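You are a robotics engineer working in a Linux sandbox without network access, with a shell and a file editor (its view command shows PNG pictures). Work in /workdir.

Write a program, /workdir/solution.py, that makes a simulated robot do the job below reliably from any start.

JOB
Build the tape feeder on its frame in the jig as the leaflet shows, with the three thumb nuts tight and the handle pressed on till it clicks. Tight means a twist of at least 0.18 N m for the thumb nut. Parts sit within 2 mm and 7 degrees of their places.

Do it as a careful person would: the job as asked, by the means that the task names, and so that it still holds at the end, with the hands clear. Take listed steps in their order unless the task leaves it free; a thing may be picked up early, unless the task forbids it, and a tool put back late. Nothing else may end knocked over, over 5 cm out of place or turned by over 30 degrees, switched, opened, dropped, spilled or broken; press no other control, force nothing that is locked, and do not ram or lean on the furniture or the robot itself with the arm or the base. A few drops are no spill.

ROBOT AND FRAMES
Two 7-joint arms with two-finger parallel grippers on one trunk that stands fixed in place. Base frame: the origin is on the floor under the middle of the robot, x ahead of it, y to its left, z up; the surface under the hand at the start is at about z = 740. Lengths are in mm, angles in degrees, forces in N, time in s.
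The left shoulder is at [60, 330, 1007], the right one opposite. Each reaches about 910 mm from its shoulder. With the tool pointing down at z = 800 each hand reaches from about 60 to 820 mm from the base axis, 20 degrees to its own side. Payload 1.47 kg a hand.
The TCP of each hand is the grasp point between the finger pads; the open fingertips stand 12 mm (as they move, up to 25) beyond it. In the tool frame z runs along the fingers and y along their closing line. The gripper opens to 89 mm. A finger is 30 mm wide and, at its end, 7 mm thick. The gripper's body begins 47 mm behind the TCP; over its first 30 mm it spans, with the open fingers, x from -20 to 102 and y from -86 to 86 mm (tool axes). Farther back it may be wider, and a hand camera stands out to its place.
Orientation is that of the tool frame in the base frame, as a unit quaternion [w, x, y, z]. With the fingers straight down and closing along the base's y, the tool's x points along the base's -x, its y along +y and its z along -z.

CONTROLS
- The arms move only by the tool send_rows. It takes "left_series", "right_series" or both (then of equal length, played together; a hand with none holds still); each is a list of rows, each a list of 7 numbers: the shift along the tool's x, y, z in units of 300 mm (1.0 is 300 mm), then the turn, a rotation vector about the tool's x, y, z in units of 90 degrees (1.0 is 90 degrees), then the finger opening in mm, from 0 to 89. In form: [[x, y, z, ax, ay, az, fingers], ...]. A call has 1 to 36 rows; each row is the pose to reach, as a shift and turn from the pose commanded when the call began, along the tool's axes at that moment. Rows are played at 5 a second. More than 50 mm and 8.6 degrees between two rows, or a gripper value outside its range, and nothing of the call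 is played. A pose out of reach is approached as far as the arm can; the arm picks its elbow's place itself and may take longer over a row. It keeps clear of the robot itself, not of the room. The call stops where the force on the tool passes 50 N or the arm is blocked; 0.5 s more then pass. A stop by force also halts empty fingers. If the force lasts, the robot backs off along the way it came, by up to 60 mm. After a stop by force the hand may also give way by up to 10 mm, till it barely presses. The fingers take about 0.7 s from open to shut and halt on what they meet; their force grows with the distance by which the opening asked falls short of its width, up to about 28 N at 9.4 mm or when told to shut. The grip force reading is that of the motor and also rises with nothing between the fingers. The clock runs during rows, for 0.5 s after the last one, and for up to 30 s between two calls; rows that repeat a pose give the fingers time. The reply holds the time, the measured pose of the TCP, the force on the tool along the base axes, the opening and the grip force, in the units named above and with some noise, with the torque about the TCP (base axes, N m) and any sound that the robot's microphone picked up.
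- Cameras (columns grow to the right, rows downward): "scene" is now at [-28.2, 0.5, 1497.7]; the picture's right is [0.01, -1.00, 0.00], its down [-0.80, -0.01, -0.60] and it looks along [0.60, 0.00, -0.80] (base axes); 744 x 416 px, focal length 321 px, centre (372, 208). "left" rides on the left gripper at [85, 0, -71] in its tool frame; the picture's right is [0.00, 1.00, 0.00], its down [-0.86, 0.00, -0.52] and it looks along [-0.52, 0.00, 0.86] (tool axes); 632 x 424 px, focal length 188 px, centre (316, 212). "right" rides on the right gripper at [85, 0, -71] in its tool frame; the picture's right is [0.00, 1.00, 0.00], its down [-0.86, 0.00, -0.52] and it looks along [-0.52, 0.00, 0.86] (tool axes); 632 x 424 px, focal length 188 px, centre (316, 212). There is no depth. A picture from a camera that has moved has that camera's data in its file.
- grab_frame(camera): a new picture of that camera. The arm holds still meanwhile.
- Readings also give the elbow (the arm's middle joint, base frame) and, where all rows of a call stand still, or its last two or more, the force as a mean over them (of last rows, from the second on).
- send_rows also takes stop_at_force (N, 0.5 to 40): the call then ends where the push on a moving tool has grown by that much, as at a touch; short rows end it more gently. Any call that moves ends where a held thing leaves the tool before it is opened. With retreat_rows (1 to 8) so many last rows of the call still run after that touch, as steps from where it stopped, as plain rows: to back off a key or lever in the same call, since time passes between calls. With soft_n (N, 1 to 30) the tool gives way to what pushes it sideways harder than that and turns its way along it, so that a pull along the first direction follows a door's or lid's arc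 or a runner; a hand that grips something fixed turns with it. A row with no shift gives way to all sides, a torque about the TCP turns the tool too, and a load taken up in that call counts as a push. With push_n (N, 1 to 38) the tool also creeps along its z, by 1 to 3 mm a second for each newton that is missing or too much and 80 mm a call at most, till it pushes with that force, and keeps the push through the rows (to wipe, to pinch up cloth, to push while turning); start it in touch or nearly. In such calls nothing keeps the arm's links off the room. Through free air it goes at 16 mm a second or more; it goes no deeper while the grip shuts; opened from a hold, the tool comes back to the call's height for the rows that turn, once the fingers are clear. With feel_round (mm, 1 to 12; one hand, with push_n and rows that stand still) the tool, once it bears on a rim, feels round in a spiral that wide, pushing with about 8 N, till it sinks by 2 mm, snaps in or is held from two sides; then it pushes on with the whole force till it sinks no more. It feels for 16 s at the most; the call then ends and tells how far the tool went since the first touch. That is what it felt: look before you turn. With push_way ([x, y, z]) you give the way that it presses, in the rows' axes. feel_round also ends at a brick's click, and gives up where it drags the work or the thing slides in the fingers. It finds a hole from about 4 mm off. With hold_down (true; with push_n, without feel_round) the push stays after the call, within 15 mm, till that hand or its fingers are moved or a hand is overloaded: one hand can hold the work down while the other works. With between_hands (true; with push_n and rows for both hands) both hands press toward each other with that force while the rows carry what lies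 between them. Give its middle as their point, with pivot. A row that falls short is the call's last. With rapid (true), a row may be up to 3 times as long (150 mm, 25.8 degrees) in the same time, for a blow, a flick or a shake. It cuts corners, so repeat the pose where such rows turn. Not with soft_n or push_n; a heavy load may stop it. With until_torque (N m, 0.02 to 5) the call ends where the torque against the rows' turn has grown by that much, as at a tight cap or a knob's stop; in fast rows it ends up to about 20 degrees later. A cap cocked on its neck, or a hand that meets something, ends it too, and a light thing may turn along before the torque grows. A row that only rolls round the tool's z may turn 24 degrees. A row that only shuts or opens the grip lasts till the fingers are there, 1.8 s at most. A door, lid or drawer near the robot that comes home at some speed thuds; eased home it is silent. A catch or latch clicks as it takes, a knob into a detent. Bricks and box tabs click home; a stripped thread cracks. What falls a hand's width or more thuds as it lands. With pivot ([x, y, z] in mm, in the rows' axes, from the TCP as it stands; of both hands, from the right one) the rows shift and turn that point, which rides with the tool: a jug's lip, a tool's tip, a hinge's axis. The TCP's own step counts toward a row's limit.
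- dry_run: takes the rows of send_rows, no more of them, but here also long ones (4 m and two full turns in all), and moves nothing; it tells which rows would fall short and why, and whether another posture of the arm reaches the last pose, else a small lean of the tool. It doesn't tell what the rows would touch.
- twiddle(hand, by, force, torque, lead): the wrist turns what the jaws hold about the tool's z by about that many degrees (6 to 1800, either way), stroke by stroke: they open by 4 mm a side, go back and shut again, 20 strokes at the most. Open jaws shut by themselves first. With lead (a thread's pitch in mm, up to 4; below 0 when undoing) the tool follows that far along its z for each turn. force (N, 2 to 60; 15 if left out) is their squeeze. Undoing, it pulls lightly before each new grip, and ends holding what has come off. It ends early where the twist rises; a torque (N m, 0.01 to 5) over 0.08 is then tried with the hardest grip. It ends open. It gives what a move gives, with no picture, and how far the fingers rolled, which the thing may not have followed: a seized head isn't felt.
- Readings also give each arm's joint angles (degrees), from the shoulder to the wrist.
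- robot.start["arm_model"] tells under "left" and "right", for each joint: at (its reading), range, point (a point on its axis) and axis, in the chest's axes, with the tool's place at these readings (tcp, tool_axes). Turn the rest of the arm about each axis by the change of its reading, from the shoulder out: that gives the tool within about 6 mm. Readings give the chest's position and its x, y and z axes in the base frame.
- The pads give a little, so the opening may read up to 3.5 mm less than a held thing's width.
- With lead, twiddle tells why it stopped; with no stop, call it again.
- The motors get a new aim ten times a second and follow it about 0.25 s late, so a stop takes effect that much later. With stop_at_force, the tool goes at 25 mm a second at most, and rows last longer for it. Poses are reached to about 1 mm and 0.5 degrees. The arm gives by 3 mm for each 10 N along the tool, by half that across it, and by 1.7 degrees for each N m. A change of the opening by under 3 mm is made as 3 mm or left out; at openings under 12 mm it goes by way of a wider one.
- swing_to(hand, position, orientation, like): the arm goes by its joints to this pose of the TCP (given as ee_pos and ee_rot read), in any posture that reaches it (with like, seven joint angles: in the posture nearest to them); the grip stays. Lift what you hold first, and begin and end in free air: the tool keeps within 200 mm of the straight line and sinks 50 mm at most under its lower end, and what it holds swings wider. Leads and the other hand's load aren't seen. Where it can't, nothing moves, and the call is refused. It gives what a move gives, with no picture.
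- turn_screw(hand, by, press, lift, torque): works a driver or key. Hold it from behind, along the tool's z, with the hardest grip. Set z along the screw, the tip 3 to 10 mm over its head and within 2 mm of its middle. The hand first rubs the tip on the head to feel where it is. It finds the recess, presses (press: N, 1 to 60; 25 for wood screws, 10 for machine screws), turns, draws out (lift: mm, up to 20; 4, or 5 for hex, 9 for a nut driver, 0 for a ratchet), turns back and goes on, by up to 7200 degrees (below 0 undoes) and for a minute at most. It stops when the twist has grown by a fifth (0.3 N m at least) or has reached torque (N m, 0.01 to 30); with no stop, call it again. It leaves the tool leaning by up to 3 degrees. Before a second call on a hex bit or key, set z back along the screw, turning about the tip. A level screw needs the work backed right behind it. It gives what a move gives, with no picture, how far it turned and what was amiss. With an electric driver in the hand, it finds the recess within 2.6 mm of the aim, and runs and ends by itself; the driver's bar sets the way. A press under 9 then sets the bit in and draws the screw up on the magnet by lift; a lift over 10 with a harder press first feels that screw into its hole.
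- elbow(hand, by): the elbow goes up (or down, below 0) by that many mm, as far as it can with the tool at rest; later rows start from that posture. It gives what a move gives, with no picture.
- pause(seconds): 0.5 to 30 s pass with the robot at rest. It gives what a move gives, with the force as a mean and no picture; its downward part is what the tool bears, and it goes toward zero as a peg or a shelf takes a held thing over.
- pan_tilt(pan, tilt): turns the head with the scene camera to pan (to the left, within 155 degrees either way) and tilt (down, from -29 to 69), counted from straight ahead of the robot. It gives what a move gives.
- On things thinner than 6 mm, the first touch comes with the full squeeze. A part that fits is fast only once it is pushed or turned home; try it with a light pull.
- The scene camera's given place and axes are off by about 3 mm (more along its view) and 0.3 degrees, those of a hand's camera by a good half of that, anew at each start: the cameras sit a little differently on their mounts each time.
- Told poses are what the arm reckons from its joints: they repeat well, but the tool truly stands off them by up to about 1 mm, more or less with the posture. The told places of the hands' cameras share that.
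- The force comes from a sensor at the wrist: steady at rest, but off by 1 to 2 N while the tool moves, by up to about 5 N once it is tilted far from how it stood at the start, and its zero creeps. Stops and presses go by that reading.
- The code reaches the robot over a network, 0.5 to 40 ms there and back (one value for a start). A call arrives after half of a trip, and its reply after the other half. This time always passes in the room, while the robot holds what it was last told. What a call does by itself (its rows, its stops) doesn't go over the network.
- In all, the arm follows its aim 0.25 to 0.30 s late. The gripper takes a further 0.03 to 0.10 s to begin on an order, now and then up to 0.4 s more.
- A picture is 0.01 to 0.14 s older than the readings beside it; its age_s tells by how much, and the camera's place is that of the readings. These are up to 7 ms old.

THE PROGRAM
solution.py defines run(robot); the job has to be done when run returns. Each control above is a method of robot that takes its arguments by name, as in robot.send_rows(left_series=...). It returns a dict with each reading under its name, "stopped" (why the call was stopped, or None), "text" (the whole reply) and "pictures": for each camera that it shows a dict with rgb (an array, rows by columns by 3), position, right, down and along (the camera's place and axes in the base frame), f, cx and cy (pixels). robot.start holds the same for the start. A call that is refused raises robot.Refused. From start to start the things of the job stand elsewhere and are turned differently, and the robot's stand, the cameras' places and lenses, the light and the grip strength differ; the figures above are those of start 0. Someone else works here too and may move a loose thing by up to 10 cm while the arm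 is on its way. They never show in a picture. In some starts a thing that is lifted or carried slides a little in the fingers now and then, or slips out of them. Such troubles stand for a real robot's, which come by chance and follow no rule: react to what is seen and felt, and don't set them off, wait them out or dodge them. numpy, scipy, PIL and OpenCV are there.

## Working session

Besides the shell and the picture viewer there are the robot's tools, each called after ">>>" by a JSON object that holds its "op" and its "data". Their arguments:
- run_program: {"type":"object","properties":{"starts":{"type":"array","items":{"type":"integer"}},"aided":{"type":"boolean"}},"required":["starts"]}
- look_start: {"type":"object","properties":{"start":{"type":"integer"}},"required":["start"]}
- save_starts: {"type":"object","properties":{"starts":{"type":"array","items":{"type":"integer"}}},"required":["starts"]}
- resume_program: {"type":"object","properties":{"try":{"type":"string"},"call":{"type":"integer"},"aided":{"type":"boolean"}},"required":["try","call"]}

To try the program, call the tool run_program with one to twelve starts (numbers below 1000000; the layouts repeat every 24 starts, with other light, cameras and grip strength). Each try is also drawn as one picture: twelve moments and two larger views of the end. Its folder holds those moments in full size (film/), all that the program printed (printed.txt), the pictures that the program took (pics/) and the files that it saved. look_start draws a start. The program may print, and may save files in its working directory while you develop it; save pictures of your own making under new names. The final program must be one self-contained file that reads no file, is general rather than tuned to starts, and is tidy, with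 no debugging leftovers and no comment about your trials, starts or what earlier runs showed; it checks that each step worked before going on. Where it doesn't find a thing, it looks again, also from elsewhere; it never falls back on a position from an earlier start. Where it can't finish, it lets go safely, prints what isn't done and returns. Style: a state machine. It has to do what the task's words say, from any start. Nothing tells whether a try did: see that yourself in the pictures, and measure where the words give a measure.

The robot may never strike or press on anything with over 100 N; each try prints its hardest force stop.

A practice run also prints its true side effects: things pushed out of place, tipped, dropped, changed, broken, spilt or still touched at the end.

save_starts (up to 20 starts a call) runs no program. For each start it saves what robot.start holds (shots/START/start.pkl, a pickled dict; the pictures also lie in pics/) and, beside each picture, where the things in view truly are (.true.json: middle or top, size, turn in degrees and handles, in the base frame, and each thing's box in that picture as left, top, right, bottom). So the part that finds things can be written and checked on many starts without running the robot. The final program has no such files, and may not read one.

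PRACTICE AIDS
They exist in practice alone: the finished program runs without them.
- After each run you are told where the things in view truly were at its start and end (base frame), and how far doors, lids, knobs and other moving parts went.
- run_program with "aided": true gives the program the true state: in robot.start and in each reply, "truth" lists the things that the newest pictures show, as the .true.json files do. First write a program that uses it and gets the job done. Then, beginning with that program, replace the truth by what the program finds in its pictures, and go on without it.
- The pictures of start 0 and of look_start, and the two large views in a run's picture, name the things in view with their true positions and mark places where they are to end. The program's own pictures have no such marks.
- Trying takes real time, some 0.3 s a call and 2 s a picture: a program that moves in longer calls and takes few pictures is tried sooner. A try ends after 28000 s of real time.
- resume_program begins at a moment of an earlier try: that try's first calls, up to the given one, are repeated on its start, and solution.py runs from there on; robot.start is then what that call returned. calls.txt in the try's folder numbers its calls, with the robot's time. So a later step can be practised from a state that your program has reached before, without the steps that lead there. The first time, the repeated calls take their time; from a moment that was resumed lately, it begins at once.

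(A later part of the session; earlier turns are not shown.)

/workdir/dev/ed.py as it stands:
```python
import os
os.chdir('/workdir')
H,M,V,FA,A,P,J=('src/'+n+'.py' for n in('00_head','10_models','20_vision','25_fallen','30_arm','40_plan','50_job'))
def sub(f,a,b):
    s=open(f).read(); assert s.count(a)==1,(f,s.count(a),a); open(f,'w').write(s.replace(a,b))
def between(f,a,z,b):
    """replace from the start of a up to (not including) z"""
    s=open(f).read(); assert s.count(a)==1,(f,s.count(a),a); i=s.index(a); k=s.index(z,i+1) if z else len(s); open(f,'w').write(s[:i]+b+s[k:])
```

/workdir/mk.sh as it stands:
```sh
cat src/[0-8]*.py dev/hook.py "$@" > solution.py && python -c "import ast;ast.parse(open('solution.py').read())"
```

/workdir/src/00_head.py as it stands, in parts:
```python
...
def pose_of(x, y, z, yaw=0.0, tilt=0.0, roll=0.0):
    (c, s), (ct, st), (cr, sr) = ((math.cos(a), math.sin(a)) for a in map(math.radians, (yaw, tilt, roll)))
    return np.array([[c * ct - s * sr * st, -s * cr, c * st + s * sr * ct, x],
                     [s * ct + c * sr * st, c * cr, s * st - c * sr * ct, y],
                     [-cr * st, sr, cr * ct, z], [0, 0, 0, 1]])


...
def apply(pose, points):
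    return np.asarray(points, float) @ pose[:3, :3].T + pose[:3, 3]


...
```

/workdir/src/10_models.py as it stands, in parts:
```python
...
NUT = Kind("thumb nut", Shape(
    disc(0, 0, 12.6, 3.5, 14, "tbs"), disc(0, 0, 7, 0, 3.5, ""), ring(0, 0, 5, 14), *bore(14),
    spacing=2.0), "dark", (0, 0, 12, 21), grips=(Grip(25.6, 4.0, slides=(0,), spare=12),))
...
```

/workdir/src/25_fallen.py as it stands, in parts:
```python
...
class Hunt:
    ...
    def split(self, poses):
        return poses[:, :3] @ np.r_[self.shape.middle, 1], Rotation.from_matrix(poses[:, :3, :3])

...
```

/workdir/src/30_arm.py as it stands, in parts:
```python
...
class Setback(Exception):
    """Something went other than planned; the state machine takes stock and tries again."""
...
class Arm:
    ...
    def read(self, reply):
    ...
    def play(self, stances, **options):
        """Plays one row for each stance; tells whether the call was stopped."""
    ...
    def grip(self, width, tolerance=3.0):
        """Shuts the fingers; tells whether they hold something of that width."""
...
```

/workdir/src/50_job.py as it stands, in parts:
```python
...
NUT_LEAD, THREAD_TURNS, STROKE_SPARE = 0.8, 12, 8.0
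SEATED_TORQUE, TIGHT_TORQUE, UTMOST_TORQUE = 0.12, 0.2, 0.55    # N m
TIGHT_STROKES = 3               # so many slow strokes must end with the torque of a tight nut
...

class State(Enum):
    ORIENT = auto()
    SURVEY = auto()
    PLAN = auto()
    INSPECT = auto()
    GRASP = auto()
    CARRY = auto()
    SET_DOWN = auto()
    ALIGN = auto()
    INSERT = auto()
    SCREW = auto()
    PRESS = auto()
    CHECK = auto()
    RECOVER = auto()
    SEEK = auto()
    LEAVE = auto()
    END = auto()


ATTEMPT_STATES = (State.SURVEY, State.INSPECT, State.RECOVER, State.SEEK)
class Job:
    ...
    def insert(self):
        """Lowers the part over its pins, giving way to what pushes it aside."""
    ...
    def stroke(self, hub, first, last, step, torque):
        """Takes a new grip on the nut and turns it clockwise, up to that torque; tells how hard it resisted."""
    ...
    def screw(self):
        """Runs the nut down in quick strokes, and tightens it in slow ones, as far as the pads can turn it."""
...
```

```bash
cd /workdir && grep -n -A9 "^SCREW" runs/038_start123/trace.txt | cut -c1-150 | head -34; echo; grep -n -B3 "SETBACK" runs/038_start122/trace.txt | grep -v "^--" | cut -c1-190 | head -50; grep -n "plan \|located\|TRUE" runs/038_start122/trace.txt | tail -32 | cut -c1-170
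```

```text
149:SCREW thumb nut
150-  sweep [249.9 84.9]
151-  102 t207 5 r  p[543.2 59.1 810.8] F[0.4 -0.4 0.2] T[0.02 0.01 -0.22] w25.6/27.8 j7 -18.5/27  
152-  103 t208 1 r  p[543.2 59.1 810.8] F[0.3 -0.6 0.2] T[0.05 0.05 -0.08] w25.6/27.8 j7 -18.6/27  
153-  104 t211 9 r {'until_torque': 0.12} p[543.7 60.3 810.3] F[-0.9 -0.4 0.8] T[-0.02 0.05 0.00] w25.6/27.8 j7 132.2/-4  
154-  twist 0.22 step 22
155-  105 pic 35 right
156-  106 t213 9 r  p[543.9 59.3 807.6] F[0.4 -0.1 0.0] T[0.02 0.05 0.00] w33.6/0.0 j7 -18.9/26  
157-  107 t214 1 r  p[543.8 59.3 807.5] F[-0.2 0.0 0.1] T[-0.02 0.05 0.01] w25.6/28.2 j7 -18.8/26  
158-  108 t219 19 r {'until_torque': 0.55} p[543.7 59.4 807.4] F[0.3 -0.2 0.3] T[0.05 0.05 0.02] w25.6/28.2 j7 22.9/19  
--
251:SCREW thumb nut
252-  sweep [199.9 109.9]
253-  178 t342 2 r  p[607.8 -120.2 811.0] F[0.2 -0.5 0.9] T[0.02 0.04 -0.22] w25.6/27.8 j7 7.8/14  
254-  179 t342 1 r  p[607.8 -120.2 811.0] F[1.1 -0.3 0.6] T[-0.02 0.09 -0.11] w25.6/28.4 j7 7.6/14  
255-  180 t344 6 r {'until_torque': 0.12} p[607.9 -120.2 810.8] F[0.3 0.1 0.6] T[0.00 0.05 0.02] w25.6/28.2 j7 88.9/-3  
256-  twist 0.24 step 22
257-  181 pic 47 right
258-  182 t346 6 r  p[607.3 -120.0 807.5] F[0.3 -0.1 0.3] T[0.01 0.04 0.01] w33.6/0.1 j7 7.3/13  
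259-  183 t347 1 r  p[607.4 -120.1 807.6] F[0.6 -0.3 0.7] T[0.03 0.05 0.00] w25.6/27.7 j7 7.3/13  
260-  184 t351 19 r {'until_torque': 0.55} p[607.4 -119.9 807.5] F[0.1 0.2 0.4] T[0.06 0.04 0.02] w25.6/27.9 j7 48.1/4  
--
418:SCREW thumb nut
419-  sweep [280.2 110.2]
420-  309 t551 5 r  p[576.9 -224.3 810.6] F[2.4 -0.6 0.0] T[0.11 0.08 -0.34] w25.6/28.0 j7 -78.4/23  
421-  310 t551 1 r  p[576.5 -224.5 810.7] F[2.2 -0.4 0.2] T[0.08 0.10 -0.26] w25.6/28.0 j7 -78.4/23  
422-  311 t554 9 r {'until_torque': 0.12} p[577.1 -224.2 810.3] F[1.2 0.6 -0.3] T[-0.04 0.07 0.01] w25.6/28.1 j7 79.4/-6  
423-  twist 0.35 step 22
424-  312 pic 65 right
425-  313 t556 9 r  p[576.8 -224.5 807.3] F[-0.3 -0.1 0.8] T[0.02 -0.06 0.01] w33.6/0.1 j7 -78.8/23  
426-  314 t557 1 r  p[576.7 -224.4 807.6] F[1.1 -0.6 0.8] T[0.10 0.05 0.01] w25.6/28.1 j7 -78.5/23  
427-  315 t562 19 r {'until_torque': 0.55} p[576.7 -224.5 807.4] F[-0.1 0.1 0.5] T[0.05 -0.01 0.02] w25.6/28.1 j7 -37.6/15  

391-CARRY thumb nut
392-  298 t498 3 r {'stop_at_force': 12} p[689.7 -330.0 781.4] F[-0.1 0.2 0.0] T[-0.04 -0.01 0.01] w25.6/28.3 j7 -5.4/5  
393-  299 t500 14 r  p[577.2 -314.1 829.9] F[-0.3 -0.2 0.4] T[0.02 -0.02 0.01] w0.0/21.6 j7 -10.6/7 stopped in row 10 (right hand): the held thing left the tool; the commanded pose is now th
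394:  !! SETBACK the right arm did not get through: stopped in row 10 (right hand): the held thing left the tool; the commanded (last fit 0.94 z740.0)
436-  328 t567 22 r  p[548.9 -339.8 830.6] F[0.5 0.3 0.9] T[-0.09 0.07 0.03] w34.9/0.2 j7 -85.6/6  
437-  329 t568 5 r  p[549.0 -339.4 798.8] F[0.0 0.3 0.7] T[-0.08 -0.01 0.02] w34.9/0.0 j7 -99.9/8  
438-  330 t570 9 r {'stop_at_force': 6} p[549.2 -339.5 787.5] F[-0.5 0.3 3.1] T[-0.12 0.03 0.02] w34.9/0.0 j7 -100.3/8 TOUCH 
439:  !! SETBACK the fingers met something on the way to the thumb nut (last fit 0.72 z752.0)
453-  338 t591 21 r  p[549.4 -336.9 830.1] F[-0.3 0.0 0.3] T[-0.01 -0.03 0.01] w34.6/0.1 j7 -70.3/5  
454-  339 t592 5 r  p[550.4 -335.7 797.8] F[-0.2 0.1 0.6] T[-0.02 -0.03 0.01] w34.6/0.0 j7 -83.0/6  
455-  340 t594 9 r {'stop_at_force': 6} p[549.7 -335.7 785.0] F[-0.8 -0.2 1.4] T[0.00 -0.09 0.01] w34.6/0.1 j7 -82.6/6 TOUCH 
456:  !! SETBACK the fingers met something on the way to the thumb nut (last fit 0.76 z752.4)
469-GRASP thumb nut
470-  348 t612 5 r  p[541.6 -338.9 800.6] F[0.2 0.0 0.4] T[0.00 0.05 0.01] w34.9/0.1 j7 95.5/-16  
471-  349 t614 8 r {'stop_at_force': 6} p[544.2 -339.1 780.4] F[-0.2 0.2 1.3] T[-0.01 0.03 0.00] w34.9/0.0 j7 94.9/-15 TOUCH 
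472:  !! SETBACK the fingers met something on the way to the thumb nut (last fit 0.75 z752.7)
589-GRASP thumb nut
590-  430 t780 22 r  p[573.6 -345.2 799.6] F[-0.2 0.1 0.4] T[-0.02 0.00 0.02] w34.9/0.1 j7 -58.9/12  
591-  431 t782 9 r {'stop_at_force': 6} p[573.9 -345.5 783.8] F[-0.4 0.4 3.0] T[-0.09 -0.03 0.01] w34.9/0.1 j7 -58.4/12 TOUCH 
592:  !! SETBACK the fingers met something on the way to the thumb nut (last fit 0.72 z757.8)
605-GRASP thumb nut
606-  439 t806 22 r  p[572.6 -344.9 799.5] F[0.0 0.0 0.4] T[-0.01 0.03 0.02] w34.9/0.0 j7 -56.7/11  
607-  440 t808 8 r {'stop_at_force': 6} p[573.5 -344.2 783.6] F[-0.3 -0.3 1.8] T[-0.04 0.01 0.00] w34.9/0.1 j7 -56.1/10 TOUCH 
608:  !! SETBACK the fingers met something on the way to the thumb nut (last fit 0.74 z758.3)
707-GRASP thumb nut
708-  508 t948 4 r  p[571.5 -330.5 796.8] F[-0.3 0.3 0.7] T[-0.04 -0.02 0.01] w34.6/0.1 j7 -5.4/7  
709-  509 t950 9 r {'stop_at_force': 6} p[572.4 -331.5 775.9] F[-0.9 -0.1 1.6] T[-0.07 -0.05 0.00] w34.6/0.5 j7 -5.0/7 TOUCH 
710:  !! SETBACK the fingers met something on the way to the thumb nut (last fit 0.98 z740.0)
727-GRASP thumb nut
728-  519 t971 4 r  p[570.9 -330.9 796.4] F[-0.3 0.0 0.5] T[0.00 -0.03 0.02] w34.9/0.0 j7 -12.9/6  
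729-  520 t973 9 r {'stop_at_force': 6} p[571.8 -331.3 775.9] F[-0.2 0.2 1.0] T[-0.04 0.00 0.01] w34.9/0.2 j7 -12.5/6 TOUCH 
730:  !! SETBACK the fingers met something on the way to the thumb nut (last fit 0.97 z740.0)
747-GRASP thumb nut
748-  530 t994 4 r  p[571.0 -331.5 796.9] F[-0.1 0.2 0.9] T[-0.03 0.02 0.02] w34.9/0.1 j7 -11.5/5  
749-  531 t996 9 r {'stop_at_force': 6} p[571.9 -331.0 776.1] F[-0.4 0.0 1.8] T[-0.08 -0.05 0.01] w34.9/0.0 j7 -11.0/5 TOUCH 
750:  !! SETBACK the fingers met something on the way to the thumb nut (last fit 0.96 z740.0)
534:  located [541 -337 746] lean178 s1.75 ; [541 -337 746] lean178 s1.75
535:  plan right cost 28.1 w25 [539.8 -326.3 767.7 275.1 2.5 -0.5] [570.0 -360.0 771.3 266.6 75.0 0.0] part [540.7 -337.3] 113.1 score 1.75
559:  located [571 -347 753] lean90 s1.33 ; [571 -347 753] lean90 s1.32
560:  TRUE [571 -347 753] 90
561:  plan right cost 6.7 w25 [573.4 -335.6 770.2 266.2 -6.0 -6.7] [570.0 -360.0 764.5 266.6 70.0 0.0] part [570.1 -354.4] -93.4 score 1.33
586:  located [573 -346 749] lean33 s1.56 ; [573 -346 749] lean33 s1.56
587:  TRUE [573 -347 750] 34
588:  plan right cost 4.3 w25 [573.7 -345.0 771.4 241.8 0.1 -0.0] [570.0 -360.0 769.9 236.6 20.0 0.0] part [571.1 -349.8] -143.9 score 1.56
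602:  located [573 -347 749] lean32 s1.54 ; [573 -347 749] lean32 s1.53
603:  TRUE [573 -347 750] 34
604:  plan right cost 4.1 w25 [573.3 -344.9 771.5 238.3 1.9 1.1] [570.0 -360.0 770.1 236.6 20.0 0.0] part [570.9 -349.8] -171.5 score 1.54
618:  located [573 -346 750] lean33 s1.57 ; [573 -346 750] lean33 s1.57
619:  TRUE [573 -346 750] 34
620:  plan right cost 5.0 w25 [578.9 -335.9 771.4 244.7 1.6 -2.7] [570.0 -360.0 771.7 266.6 35.0 0.0] part [571.0 -349.4] -120.4 score 1.57
644:  located [557 -327 746] lean178 s1.77 ; [557 -327 746] lean178 s1.77
645:  TRUE [557 -327 747] 180
646:  plan right cost 28.6 w25 [562.9 -320.8 768.1 226.6 -3.5 0.5] [570.0 -360.0 767.0 269.3 75.0 10.0] part [557.5 -326.8] 100.6 score 1.77
671:  located [570 -343 752] lean90 s1.48 ; [570 -343 752] lean90 s1.47
672:  TRUE [570 -344 753] 90
673:  plan right cost 7.7 w25 [572.6 -340.8 773.5 268.5 -1.0 -6.2] [570.0 -330.0 769.9 90.0 40.0 0.0] part [570.0 -350.4] 83.7 score 1.48
700:  located [571 -331 747] lean0 s1.73 ; [571 -331 747] lean0 s1.73
701:  TRUE [571 -331 747] 0
702:  plan right cost 0.0 w25.6 [571.5 -331.2 769.1 191.4 -0.0 0.0] [576.7 -224.0 805.5 195.0 -0.0 0.0] part [571.5 -331.2] 26.4 score 0.00
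706:  plan right cost 0.1 w25.6 [571.8 -330.9 769.1 188.5 -0.0 0.0] [576.7 -224.0 805.5 195.0 -0.0 0.0] part [571.8 -330.9] -6.5 score 0.98
720:  located [571 -331 746] lean1 s1.74 ; [571 -331 746] lean1 s1.72
721:  TRUE [571 -331 747] 0
722:  plan right cost 0.1 w25.6 [571.4 -331.2 769.1 187.2 -0.0 0.0] [576.7 -224.0 805.5 195.0 -0.0 0.0] part [571.4 -331.2] -22.8 score 0.00
726:  plan right cost 0.0 w25.6 [571.5 -331.0 769.1 195.4 -0.0 0.0] [576.7 -224.0 805.5 195.0 -0.0 0.0] part [571.5 -331.0] 0.4 score 0.97
740:  located [571 -331 746] lean1 s1.73 ; [571 -331 746] lean1 s1.72
741:  TRUE [571 -331 747] 0
742:  plan right cost 0.0 w25.6 [571.1 -330.9 769.1 196.3 -0.0 0.0] [576.7 -224.0 805.5 195.0 -0.0 0.0] part [571.1 -330.9] 1.3 score 0.00
746:  plan right cost 0.0 w25.6 [571.4 -331.0 769.1 193.7 -0.0 -0.0] [576.7 -224.0 805.5 195.0 -0.0 0.0] part [571.4 -331.0] -1.3 score 0.96
```

```bash
cd /workdir && python - <<'EOF'
import sys; sys.path.insert(0,'dev')
from ed import *
between(J,'    def stroke(self, hub','    def screw(self):','''    def stroke(self, hub, first, last, step, torque):
        """Turns the nut clockwise to the last yaw, or till it resists with that torque; tells how hard it resisted.

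        Unless the nut is still in the grip that brought it, the hand first takes a new one at the first yaw.
        """
        arm, width = self.arm, NUT.grips[0].width
        offset = np.zeros(3) if self.held is None else self.held[:3, 3] * [1, 1, 0]

        def roll(to, level, lead, step):
            start = arm.stance[3]
            yaws = np.linspace(start, to, 1 + math.ceil(abs(to - start) / step))
            return [np.r_[apply(pose_of(*hub[:2], level + lead * (yaw - start) / 360, yaw), -offset), yaw, 0, 0]
                    for yaw in yaws]

        regrip, self.held = self.held is None or arm.stance[3] < last + 10, None
        if regrip:
            arm.opening = width + STROKE_SPARE
            if arm.play(roll(first, hub[2], 0, 22)):
                raise Setback(f"the hand was stopped at the nut: {arm.stop}")
        idle = arm.torque[2]
        if not arm.grip(width):
            raise Setback("the fingers missed the thumb nut")
        arm.play(roll(last, arm.stance[2], NUT_LEAD, step), until_torque=torque)
        return torque if "torque grew" in arm.stop else arm.torque[2] - idle

''')
EOF
sh mk.sh; grep -n "tolerance\|def fingers" src/30_arm.py; grep -n -A12 "twist 0.2. step 2.5" runs/038_start124/trace.txt | cut -c1-150 | head -24
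```

```text
170:    def fingers(self, opening):
174:    def grip(self, width, tolerance=3.0):
183:        return self.width > 3 and abs(self.width - width) < tolerance
208:  twist 0.23 step 2.5
209-  156 pic 38 left
210-  157 t316 4 l  p[543.8 160.5 807.6] F[-0.4 0.2 0.2] T[-0.03 -0.07 -0.01] w33.5/0.1 j7 88.9/-3  
211-  158 t318 1 l  p[543.7 160.6 807.6] F[-0.4 0.0 0.3] T[-0.07 -0.27 -0.01] w26.0/27.7 j7 88.9/-3  
212-  159 t324 19 l {'until_torque': 0.55} p[544.1 160.8 807.5] F[-0.1 -0.2 0.5] T[0.03 -0.07 0.26] w26.0/27.7 j7 46.7/4  
213:  twist 0.27 step 2.5
214-  160 pic 39 left
215-  161 t326 4 l  p[543.8 160.6 808.3] F[-0.3 0.0 -0.1] T[0.00 -0.05 0.00] w33.5/0.0 j7 88.8/-4  
216-  162 t327 1 l  p[543.9 160.7 807.8] F[-1.7 0.0 2.3] T[0.12 0.10 0.02] w26.0/27.6 j7 88.8/-4  
217-  163 t333 19 l {'until_torque': 0.55} p[544.4 160.9 807.7] F[-0.9 0.3 2.2] T[0.00 -0.05 0.29] w25.6/27.7 j7 46.9/4  
218:  twist 0.29 step 2.5
219-  164 pic 40 left
220-  165 t334 3 l  p[544.4 160.9 807.7] F[-0.2 0.0 0.4] T[0.00 -0.04 -0.01] w34.5/0.1 j7 46.4/4  
221-  166 t336 4 l  p[543.5 160.8 831.7] F[-0.4 -0.1 0.2] T[0.01 -0.07 -0.01] w34.5/0.1 j7 46.3/4  
222-CHECK thumb nut
223-  167 t337 2 l  p[543.8 160.5 857.3] F[-0.4 0.3 0.0] T[-0.04 -0.07 -0.01] w34.5/0.0 j7 45.4/4  
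224-  168 t338 3 l  p[543.9 160.6 857.4] F[-0.3 0.3 0.0] T[-0.05 -0.05 -0.01] w88.8/0.1 j7 45.4/4  
225-  169 pic 41 left
226-  seat [-0.80 0.28 0.18 0.01 0.15 0.02]
227-  checked [-0.50 0.27 -0.24 0.05 0.69 0.11] score 0.92
228-PLAN thumb nut
229-  plan left cost 0.1 w25.6 [414.9 -246.1 769.1 151.3 0.0 0.0] [607.7 -19.7 805.5 149.9 -0.0 0.0] part [414.9 -246.1] 1.3 score 0.94
230-INSPECT thumb nut
--
```

```bash
cd /workdir && python - <<'EOF'
import sys; sys.path.insert(0,'dev')
from ed import *
sub(J,"0.12, 0.2, 0.55    # N m","0.12, 0.19, 0.55   # N m")
sub(J,'''class State(Enum):
    ORIENT = auto()
    SURVEY = auto()
    PLAN = auto()
    INSPECT = auto()
    GRASP = auto()
    CARRY = auto()
    SET_DOWN = auto()
    ALIGN = auto()
    INSERT = auto()
    SCREW = auto()
    PRESS = auto()
    CHECK = auto()
    RECOVER = auto()
    SEEK = auto()
    LEAVE = auto()
    END = auto()
''','''class State(Enum):
    """Each state is the method of `Job` with its name, which returns the next state."""
    ORIENT = auto()             # find the frame, and how the hands' cameras sit
    SURVEY = auto()             # find the loose parts
    PLAN = auto()               # choose the next part, the arm and the hold
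    INSPECT = auto()            # look at the part from close by
    GRASP = auto()
    CARRY = auto()
    SET_DOWN = auto()           # stand the part on the bench for a better hold
    ALIGN = auto()
    INSERT = auto()
    SCREW = auto()
    PRESS = auto()
    CHECK = auto()              # see that the part is on its seat
    RECOVER = auto()            # take stock after a setback
    SEEK = auto()               # find a part again, however it lies
    LEAVE = auto()
    END = auto()
''')
import ast,glob,collections,re
src=''.join(open(f).read() for f in sorted(glob.glob('src/[0-8]*.py')))
t=ast.parse(src); words=collections.Counter(re.findall(r'\w+',src))
names=set()
for n in ast.walk(t):
    if isinstance(n,(ast.FunctionDef,ast.ClassDef)): names.add(n.name)
    elif isinstance(n,ast.Name) and isinstance(n.ctx,ast.Store): names.add(n.id)
    elif isinstance(n,ast.Attribute) and isinstance(n.ctx,ast.Store): names.add(n.attr)
    elif isinstance(n,ast.alias): names.add(n.asname or n.name)
    elif isinstance(n,ast.arg): names.add(n.arg)
print('used once:',[n for n in names if words[n]<2])
for f in ast.walk(t):
    if isinstance(f,ast.FunctionDef):
        st={n.id for n in ast.walk(f) if isinstance(n,ast.Name) and isinstance(n.ctx,ast.Store)}|{a.arg for a in f.args.args}
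        ld={n.id for n in ast.walk(f) if isinstance(n,ast.Name) and isinstance(n.ctx,ast.Load)}
        if st-ld-{'_','self'}: print(f.name,st-ld-{'_','self'})
print([i for i,l in enumerate(src.split('\n')) if len(l)>120])
EOF
sh mk.sh
```

```text
used once: ['set_down', 'inspect', 'grasp', 'align', 'orient', 'insert', 'screw', 'plan', 'recover', 'survey', 'carry', 'check', 'press']
pinches {'breadth'}
[]
```

>>> {"op": "run_program", "data": {"starts": [101,102,103,104,105,106]}}

```text
start 101: the program ran to its end; ended at 873 s after 549 calls; force stops 0; side effects: none; picture: runs/039_start101/film.png
truly, at the start (base frame, mm): white gear middle [443.0, -60.0, 751.0], turned 73.0 degrees; yellow gear middle [599.0, 447.0, 747.0], turned 47.0 degrees; sprocket wheel middle [636.0, 187.0, 745.0], turned -114.0 degrees; stepper drive middle [690.0, 428.0, 751.0], turned 43.0 degrees; feeder control card middle [720.0, 295.0, 746.0], turned 152.0 degrees; guide roller middle [508.0, 227.0, 750.0], turned -129.0 degrees; guide roller middle [702.0, 233.0, 750.0], turned -22.0 degrees; peel wheel middle [439.0, -130.0, 749.0], turned 92.0 degrees; pinch wheel middle [471.0, -185.0, 749.0], turned 41.0 degrees; latch lever middle [711.0, -316.0, 749.0], turned -18.0 degrees; feeder side cover middle [811.0, -73.0, 748.0], turned -90.0 degrees; thumb nut middle [449.0, -282.0, 747.0], turned 155.0 degrees; thumb nut middle [600.0, -411.0, 747.0], turned 115.0 degrees; thumb nut middle [632.0, -293.0, 747.0], turned 72.0 degrees; feeder handle middle [658.0, -432.0, 753.0], turned -170.0 degrees; feeder frame middle [626.0, -52.0, 766.0], turned -90.0 degrees
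truly, at the end (base frame, mm): white gear middle [612.0, 42.0, 762.0], turned 72.0 degrees; yellow gear middle [617.0, 71.0, 764.0], turned -3.0 degrees; sprocket wheel middle [641.0, 91.0, 768.0], turned -114.0 degrees; stepper drive middle [612.0, 14.0, 763.0], turned -90.0 degrees; feeder control card middle [609.0, -58.0, 763.0], turned -90.0 degrees; guide roller middle [655.0, -22.0, 762.0], turned -128.0 degrees; guide roller middle [653.0, 29.0, 762.0], turned -20.0 degrees; peel wheel middle [651.0, -118.0, 761.0], turned 106.0 degrees; pinch wheel middle [651.0, -148.0, 761.0], turned 47.0 degrees; latch lever middle [601.0, -166.0, 761.0], turned -90.0 degrees; feeder side cover middle [626.0, -31.0, 782.0], turned -90.0 degrees; thumb nut middle [627.0, -174.0, 784.0], turned 127.0 degrees; thumb nut middle [595.0, 110.0, 784.0], turned 83.0 degrees; thumb nut middle [658.0, -70.0, 784.0], turned 44.0 degrees; feeder handle middle [651.0, -207.0, 765.0], turned -90.0 degrees
white gear fitted
yellow gear fitted
sprocket wheel fitted
stepper drive fitted
control card fitted
guide roller fitted
guide roller fitted
latch lever fitted
pinch wheel fitted
peel wheel fitted
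side cover fitted
thumb nut fitted
thumb nut fitted
thumb nut fitted
handle fitted
done

start 102: the program ran to its end; ended at 907 s after 558 calls; force stops 0; side effects: none; picture: runs/039_start102/film.png
truly, at the start (base frame, mm): white gear middle [543.0, 432.0, 751.0], turned 179.0 degrees; yellow gear middle [600.0, 260.0, 747.0], turned 96.0 degrees; sprocket wheel middle [553.0, 161.0, 745.0], turned -17.0 degrees; stepper drive middle [682.0, 88.0, 751.0], turned -170.0 degrees; feeder control card middle [781.0, 141.0, 746.0], turned -135.0 degrees; guide roller middle [353.0, 21.0, 750.0], turned -139.0 degrees; guide roller middle [761.0, 223.0, 750.0], turned -68.0 degrees; peel wheel middle [816.0, -331.0, 749.0], turned -102.0 degrees; pinch wheel middle [428.0, -432.0, 749.0], turned 63.0 degrees; latch lever middle [407.0, -108.0, 749.0], turned -21.0 degrees; feeder side cover middle [753.0, -117.0, 748.0], turned -94.0 degrees; thumb nut middle [537.0, -468.0, 747.0], turned -100.0 degrees; thumb nut middle [625.0, -337.0, 747.0], turned 135.0 degrees; thumb nut middle [297.0, -345.0, 747.0], turned 84.0 degrees; feeder handle middle [642.0, -467.0, 753.0], turned 72.0 degrees; feeder frame middle [576.0, -102.0, 766.0], turned -90.0 degrees
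truly, at the end (base frame, mm): white gear middle [561.0, -8.0, 762.0], turned 177.0 degrees; yellow gear middle [567.0, 21.0, 764.0], turned 66.0 degrees; sprocket wheel middle [591.0, 42.0, 768.0], turned -17.0 degrees; stepper drive middle [561.0, -36.0, 763.0], turned -90.0 degrees; feeder control card middle [559.0, -108.0, 763.0], turned -90.0 degrees; guide roller middle [603.0, -20.0, 762.0], turned -125.0 degrees; guide roller middle [605.0, -72.0, 762.0], turned -68.0 degrees; peel wheel middle [601.0, -168.0, 761.0], turned -72.0 degrees; pinch wheel middle [601.0, -198.0, 761.0], turned 74.0 degrees; latch lever middle [551.0, -215.0, 761.0], turned -91.0 degrees; feeder side cover middle [576.0, -82.0, 782.0], turned -90.0 degrees; thumb nut middle [544.0, 60.0, 784.0], turned -139.0 degrees; thumb nut middle [577.0, -224.0, 784.0], turned 105.0 degrees; thumb nut middle [608.0, -120.0, 784.0], turned 57.0 degrees; feeder handle middle [601.0, -257.0, 765.0], turned 90.0 degrees
white gear fitted
yellow gear fitted
sprocket wheel fitted
stepper drive fitted
control card fitted
guide roller fitted
guide roller fitted
latch lever fitted
pinch wheel fitted
peel wheel fitted
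side cover fitted
thumb nut fitted
thumb nut fitted
thumb nut fitted
handle fitted
done

start 103: the program ran to its end; ended at 1104 s after 636 calls; force stops 0; side effects: none; picture: runs/039_start103/film.png
truly, at the start (base frame, mm): white gear middle [446.0, 313.0, 751.0], turned 126.0 degrees; yellow gear middle [371.0, 46.0, 747.0], turned -24.0 degrees; sprocket wheel middle [580.0, 279.0, 745.0], turned -78.0 degrees; stepper drive middle [684.0, 337.0, 751.0], turned 27.0 degrees; feeder control card middle [800.0, 374.0, 746.0], turned -60.0 degrees; guide roller middle [414.0, 400.0, 750.0], turned -19.0 degrees; guide roller middle [498.0, 426.0, 750.0], turned 96.0 degrees; peel wheel middle [766.0, -338.0, 749.0], turned -31.0 degrees; pinch wheel middle [447.0, -58.0, 749.0], turned -106.0 degrees; latch lever middle [497.0, -401.0, 749.0], turned -25.0 degrees; feeder side cover middle [722.0, 15.0, 748.0], turned 95.0 degrees; thumb nut middle [858.0, -233.0, 747.0], turned 84.0 degrees; thumb nut middle [646.0, -239.0, 747.0], turned 161.0 degrees; thumb nut middle [868.0, -341.0, 747.0], turned 134.0 degrees; feeder handle middle [605.0, -369.0, 753.0], turned 4.0 degrees; feeder frame middle [576.0, -2.0, 766.0], turned -90.0 degrees
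truly, at the end (base frame, mm): white gear middle [562.0, 91.0, 762.0], turned 121.0 degrees; yellow gear middle [567.0, 121.0, 764.0], turned -22.0 degrees; sprocket wheel middle [591.0, 141.0, 768.0], turned -78.0 degrees; stepper drive middle [562.0, 64.0, 763.0], turned -90.0 degrees; feeder control card middle [559.0, -9.0, 763.0], turned -90.0 degrees; guide roller middle [603.0, 80.0, 762.0], turned -21.0 degrees; guide roller middle [605.0, 28.0, 762.0], turned 100.0 degrees; peel wheel middle [601.0, -68.0, 761.0], turned -1.0 degrees; pinch wheel middle [601.0, -98.0, 761.0], turned -89.0 degrees; latch lever middle [551.0, -115.0, 761.0], turned -90.0 degrees; feeder side cover middle [577.0, 18.0, 782.0], turned -90.0 degrees; thumb nut middle [577.0, -124.0, 784.0], turned 52.0 degrees; thumb nut middle [544.0, 160.0, 784.0], turned 118.0 degrees; thumb nut middle [608.0, -20.0, 784.0], turned 109.0 degrees; feeder handle middle [601.0, -157.0, 765.0], turned 90.0 degrees
white gear fitted
yellow gear fitted
sprocket wheel fitted
stepper drive fitted
control card fitted
guide roller fitted
guide roller fitted
latch lever fitted
GRASP: the pinch wheel is not between the fingers
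pinch wheel fitted
peel wheel fitted
side cover fitted
thumb nut fitted
thumb nut fitted
thumb nut fitted
handle fitted
done

start 104: the program ran to its end; ended at 919 s after 559 calls; force stops 0; side effects: none; picture: runs/039_start104/film.png
truly, at the start (base frame, mm): white gear middle [408.0, 72.0, 751.0], turned 9.0 degrees; yellow gear middle [831.0, 232.0, 747.0], turned -105.0 degrees; sprocket wheel middle [908.0, 218.0, 745.0], turned 179.0 degrees; stepper drive middle [318.0, 198.0, 751.0], turned -179.0 degrees; feeder control card middle [670.0, 258.0, 746.0], turned -3.0 degrees; guide roller middle [740.0, 314.0, 750.0], turned -4.0 degrees; guide roller middle [442.0, 241.0, 750.0], turned 21.0 degrees; peel wheel middle [423.0, -29.0, 749.0], turned -113.0 degrees; pinch wheel middle [730.0, -237.0, 749.0], turned 147.0 degrees; latch lever middle [556.0, -244.0, 749.0], turned -116.0 degrees; feeder side cover middle [710.0, 45.0, 748.0], turned -83.0 degrees; thumb nut middle [493.0, -316.0, 747.0], turned -65.0 degrees; thumb nut middle [707.0, -379.0, 747.0], turned 43.0 degrees; thumb nut middle [648.0, -377.0, 747.0], turned 102.0 degrees; feeder handle middle [660.0, -243.0, 753.0], turned 11.0 degrees; feeder frame middle [576.0, -2.0, 766.0], turned -90.0 degrees
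truly, at the end (base frame, mm): white gear middle [562.0, 92.0, 762.0], turned 3.0 degrees; yellow gear middle [567.0, 122.0, 764.0], turned -118.0 degrees; sprocket wheel middle [592.0, 142.0, 768.0], turned -167.0 degrees; stepper drive middle [562.0, 65.0, 763.0], turned -90.0 degrees; feeder control card middle [560.0, -8.0, 763.0], turned -90.0 degrees; guide roller middle [604.0, 80.0, 762.0], turned -7.0 degrees; guide roller middle [605.0, 28.0, 762.0], turned 19.0 degrees; peel wheel middle [601.0, -68.0, 761.0], turned -111.0 degrees; pinch wheel middle [601.0, -98.0, 761.0], turned 147.0 degrees; latch lever middle [551.0, -115.0, 761.0], turned -90.0 degrees; feeder side cover middle [576.0, 20.0, 782.0], turned -90.0 degrees; thumb nut middle [577.0, -124.0, 784.0], turned -92.0 degrees; thumb nut middle [544.0, 160.0, 784.0], turned 1.0 degrees; thumb nut middle [608.0, -20.0, 784.0], turned 82.0 degrees; feeder handle middle [601.0, -157.0, 765.0], turned 90.0 degrees
white gear fitted
yellow gear fitted
sprocket wheel fitted
stepper drive fitted
INSPECT: the left arm did not get through: 
control card fitted
guide roller fitted
guide roller fitted
latch lever fitted
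pinch wheel fitted
peel wheel fitted
side cover fitted
thumb nut fitted
thumb nut fitted
thumb nut fitted
handle fitted
done

start 105: the program ran to its end; ended at 962 s after 587 calls; force stops 0; side effects: none; picture: runs/039_start105/film.png
truly, at the start (base frame, mm): white gear middle [695.0, 264.0, 751.0], turned -16.0 degrees; yellow gear middle [438.0, 130.0, 747.0], turned -151.0 degrees; sprocket wheel middle [604.0, 306.0, 745.0], turned 12.0 degrees; stepper drive middle [445.0, 265.0, 751.0], turned 171.0 degrees; feeder control card middle [753.0, 380.0, 746.0], turned -19.0 degrees; guide roller middle [890.0, 413.0, 750.0], turned -174.0 degrees; guide roller middle [445.0, 458.0, 750.0], turned 49.0 degrees; peel wheel middle [560.0, -180.0, 749.0], turned 105.0 degrees; pinch wheel middle [623.0, -170.0, 749.0], turned -121.0 degrees; latch lever middle [439.0, -312.0, 749.0], turned -178.0 degrees; feeder side cover middle [722.0, 26.0, 748.0], turned 85.0 degrees; thumb nut middle [461.0, -199.0, 747.0], turned 26.0 degrees; thumb nut middle [598.0, -310.0, 747.0], turned -141.0 degrees; thumb nut middle [680.0, -177.0, 747.0], turned 52.0 degrees; feeder handle middle [673.0, -271.0, 753.0], turned 88.0 degrees; feeder frame middle [576.0, 48.0, 766.0], turned -90.0 degrees
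truly, at the end (base frame, mm): white gear middle [561.0, 142.0, 762.0], turned -21.0 degrees; yellow gear middle [567.0, 171.0, 764.0], turned -157.0 degrees; sprocket wheel middle [591.0, 192.0, 768.0], turned 12.0 degrees; stepper drive middle [561.0, 115.0, 763.0], turned -90.0 degrees; feeder control card middle [559.0, 42.0, 763.0], turned -90.0 degrees; guide roller middle [605.0, 78.0, 762.0], turned -172.0 degrees; guide roller middle [603.0, 130.0, 762.0], turned 50.0 degrees; peel wheel middle [601.0, -18.0, 761.0], turned 131.0 degrees; pinch wheel middle [601.0, -48.0, 761.0], turned -88.0 degrees; latch lever middle [551.0, -65.0, 761.0], turned -91.0 degrees; feeder side cover middle [576.0, 69.0, 782.0], turned -90.0 degrees; thumb nut middle [544.0, 210.0, 784.0], turned 7.0 degrees; thumb nut middle [608.0, 30.0, 784.0], turned -168.0 degrees; thumb nut middle [577.0, -74.0, 784.0], turned 9.0 degrees; feeder handle middle [601.0, -107.0, 765.0], turned 90.0 degrees
white gear fitted
yellow gear fitted
sprocket wheel fitted
GRASP: the stepper drive is not between the fingers
stepper drive fitted
control card fitted
guide roller fitted
guide roller fitted
latch lever fitted
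pinch wheel fitted
peel wheel fitted
side cover fitted
thumb nut fitted
thumb nut fitted
thumb nut fitted
handle fitted
done

start 106: the program ran to its end; ended at 938 s after 570 calls; force stops 0; side effects: none; picture: runs/039_start106/film.png
truly, at the start (base frame, mm): white gear middle [506.0, 305.0, 751.0], turned 170.0 degrees; yellow gear middle [373.0, 387.0, 747.0], turned 100.0 degrees; sprocket wheel middle [383.0, 5.0, 745.0], turned 135.0 degrees; stepper drive middle [422.0, 229.0, 751.0], turned -138.0 degrees; feeder control card middle [647.0, 374.0, 746.0], turned -12.0 degrees; guide roller middle [498.0, 129.0, 750.0], turned -167.0 degrees; guide roller middle [565.0, 280.0, 750.0], turned -91.0 degrees; peel wheel middle [438.0, -93.0, 749.0], turned -167.0 degrees; pinch wheel middle [796.0, -181.0, 749.0], turned -24.0 degrees; latch lever middle [645.0, -376.0, 749.0], turned -14.0 degrees; feeder side cover middle [746.0, 26.0, 748.0], turned -81.0 degrees; thumb nut middle [376.0, -188.0, 747.0], turned -165.0 degrees; thumb nut middle [682.0, -486.0, 747.0], turned 164.0 degrees; thumb nut middle [662.0, -234.0, 747.0], turned -80.0 degrees; feeder handle middle [729.0, -285.0, 753.0], turned -110.0 degrees; feeder frame middle [576.0, -2.0, 766.0], turned -90.0 degrees
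truly, at the end (base frame, mm): white gear middle [561.0, 92.0, 762.0], turned 170.0 degrees; yellow gear middle [567.0, 121.0, 764.0], turned 55.0 degrees; sprocket wheel middle [591.0, 142.0, 768.0], turned 150.0 degrees; stepper drive middle [562.0, 65.0, 763.0], turned -90.0 degrees; feeder control card middle [559.0, -8.0, 763.0], turned -90.0 degrees; guide roller middle [605.0, 28.0, 762.0], turned -169.0 degrees; guide roller middle [603.0, 80.0, 762.0], turned -92.0 degrees; peel wheel middle [601.0, -68.0, 761.0], turned -156.0 degrees; pinch wheel middle [601.0, -98.0, 761.0], turned -6.0 degrees; latch lever middle [551.0, -115.0, 761.0], turned -90.0 degrees; feeder side cover middle [576.0, 19.0, 782.0], turned -90.0 degrees; thumb nut middle [544.0, 160.0, 784.0], turned 165.0 degrees; thumb nut middle [608.0, -20.0, 784.0], turned 144.0 degrees; thumb nut middle [577.0, -124.0, 784.0], turned -105.0 degrees; feeder handle middle [601.0, -157.0, 765.0], turned -90.0 degrees
white gear fitted
yellow gear fitted
sprocket wheel fitted
GRASP: the stepper drive is not between the fingers
stepper drive fitted
control card fitted
guide roller fitted
guide roller fitted
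latch lever fitted
pinch wheel fitted
peel wheel fitted
side cover fitted
thumb nut fitted
thumb nut fitted
thumb nut fitted
handle fitted
done
```

```bash
cd /workdir && python dev/sm.py 039 | cut -c1-220; for d in runs/039*; do echo -n "$d: "; grep -h "twist \|^SCREW" $d/trace.txt | awk '{printf "%s ", ($1=="SCREW"?"|":($4==22?"F":"") $2)}'; echo; done; grep -n -B8 -A14 SETBACK runs/039_start104/trace.txt | cut -c1-180; grep -h "heard" runs/039*/trace.txt | cut -c1-170
```

```text
039_start101 t873 done 
039_start102 t907 done 
039_start103 t1104 done 
  pinch wheel: #216 GRASP! pinch wheel is not between fingers (last fit 0.05 z740.0) [385 -104 748] lean1 s2.00 w22.1 0>0
  side cover: [750 -151 748] lean0 s1.48 w14.1 0>0
  thumb nut: [749 -180 746] lean1 s1.77 w25.6 0>0 [719 -181 746] lean1 s1.78 w25.6 0>0
039_start104 t919 done 
  control card: #143 INSPECT! left arm did not get through:   [669 258 746] lean1 s2.04 w14.0 0>0
039_start105 t962 done 
  stepper drive: #121 GRASP! stepper drive is not between fingers (last fit 0.04 z740.0) [480 344 750] lean2 s1.75 w27.5 0>0
  side cover: [750 150 748] lean0 s1.45 w60.0 0>0
039_start106 t938 done 
  stepper drive: #118 GRASP! stepper drive is not between fingers (last fit 0.02 z740.0) [371 260 750] lean1 s1.74 w27.5 0>0
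runs/039_start101: | F0.12 0.23 0.20 0.19 | F0.12 0.24 0.18 0.17 0.24 0.25 | F0.12 0.24 0.18 0.22 0.22 
runs/039_start102: | F0.12 0.02 F0.12 0.25 0.17 0.29 0.21 | F0.12 0.01 F0.12 0.37 0.39 0.27 | F0.12 0.23 0.19 0.23 
runs/039_start103: | F0.12 0.02 F0.12 0.27 0.31 0.18 0.16 0.11 0.13 0.16 0.22 | F0.12 0.25 0.28 0.23 | F0.12 0.02 F0.12 0.29 0.28 0.36 
runs/039_start104: | F0.12 0.20 0.23 0.20 | F0.12 0.33 0.25 0.26 | F0.12 0.37 0.32 0.18 0.27 
runs/039_start105: | F0.12 0.02 F0.12 0.29 0.19 0.25 | F0.12 0.34 0.38 0.36 | F0.12 0.30 0.27 0.13 0.24 
runs/039_start106: | F0.12 0.02 F0.12 0.21 0.32 0.17 0.18 0.17 0.19 | F0.12 0.32 0.36 0.27 | F0.12 0.21 0.22 0.24 
216-PLAN control card
217-  plan left cost 0.7 w14.0 [666.8 258.2 769.0 176.6 -0.0 0.0] [558.3 -6.0 785.4 90.0 -0.0 0.0] part [668.8 258.1] -3.4 score 0.89
218-INSPECT control card
219-  139 t231 19 r  p[339.3 -560.1 949.8] F[0.1 0.3 0.0] T[-0.03 0.03 0.01] w88.4/0.1 j7 -33.5/-17  
220-  140 t233 8 l  p[470.4 329.4 919.4] F[0.1 0.2 0.0] T[-0.05 0.01 -0.01] w88.8/0.1 j7 -141.7/77  
221-  141 t234 elbow l {'hand': 'left', 'by': 300} p[470.7 329.7 919.8] F[0.1 -0.5 0.1] T[0.04 0.02 0.01] w88.8/0.0 j7 -159.5/50  
222-  142 t235 swing_to l {'hand': 'left', 'position': [470.0, 330.0, 920.0], 'orientation': [0.0, 1.0, -6.123233995736766e-17, 0.0], 'like': [13.400000000000006, 0, 0, 100.0, 157.
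223-  143 t236 9 l  p[625.3 263.9 838.8] F[0.0 -0.6 -0.1] T[0.05 0.01 -0.01] w88.8/0.0 j7 -164.2/51  {'left hand out of reach, approached as far as the arm can': 'row 6 (row 6: the
224:  !! SETBACK the left arm did not get through:  (last fit 0.92 z750.5)
225-RECOVER control card
226-  144 t241 swing_to l {'hand': 'left', 'position': [625.3, 263.9, 893.8], 'orientation': [0.00299889211400801, 0.9996307046693366, -0.026990029026071994, -0.0009996307046693366
227-  145 t242 elbow l {'hand': 'left', 'by': 300} p[625.0 263.3 894.0] F[0.0 -0.4 0.1] T[0.03 -0.01 0.00] w88.8/0.1 j7 -3.0/-20  
228-SEEK control card
229-  146 t245 12 l  p[641.6 258.4 830.2] F[0.1 -0.2 0.2] T[0.00 0.01 -0.01] w88.8/0.2 j7 76.2/-31  
230-  147 t246 elbow l {'hand': 'left', 'by': 300} p[641.7 259.1 829.4] F[0.0 -0.4 0.1] T[0.03 0.00 -0.01] w88.8/0.1 j7 79.8/-23  
231-  148 pic 43 left
232-  149 t249 12 l  p[641.4 258.6 829.3] F[-0.1 -0.4 0.2] T[0.03 -0.01 -0.01] w88.8/0.0 j7 -2.4/-6  
233-  150 pic 44 left
234-  151 t252 12 l  p[641.9 258.6 829.6] F[-0.1 0.0 0.1] T[-0.01 -0.01 -0.01] w88.8/0.0 j7 -85.4/10  
235-  152 pic 45 left
236-  located [669 258 746] lean1 s2.04 ; [669 258 746] lean1 s2.04
237-  plan left cost 0.7 w14.0 [666.9 258.2 769.0 176.7 -0.0 0.0] [558.3 -6.0 785.4 90.0 -0.0 0.0] part [668.9 258.1] -3.3 score 0.00
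238-INSPECT control card
  543 t866 29 r {'stop_at_force': 22} p[650.8 -206.1 802.9] F[-2.0 -0.3 3.9] T[-0.05 -0.01 0.02] w0.0/21.9 j7 -71.9/10 TOUCH {'heard': 'snap'}
  552 t900 23 r {'stop_at_force': 32} p[599.7 -257.2 802.3] F[-1.0 -0.9 1.8] T[0.13 0.06 0.02] w0.0/22.7 j7 -77.7/9 TOUCH {'heard': 'snap'}
  631 t1097 24 r {'stop_at_force': 32} p[601.1 -156.0 802.4] F[-1.2 0.0 3.3] T[-0.04 -0.04 0.02] w0.0/22.2 j7 -62.6/20 TOUCH {'heard': 'snap'}
  554 t912 28 r {'stop_at_force': 22} p[601.1 -155.6 802.6] F[-0.5 -0.5 0.9] T[0.04 0.03 0.02] w0.0/22.0 j7 -63.7/17 TOUCH {'heard': 'snap'}
  582 t955 26 r {'stop_at_force': 22} p[600.2 -107.6 802.3] F[-0.1 -0.1 0.3] T[0.06 -0.07 -0.02] w0.0/22.3 j7 -59.3/17 TOUCH {'heard': 'snap'}
  564 t931 23 r {'stop_at_force': 32} p[602.0 -157.9 802.3] F[-0.4 -0.3 3.2] T[0.03 0.01 0.01] w0.0/21.7 j7 -70.9/3 TOUCH {'heard': 'snap'}
```

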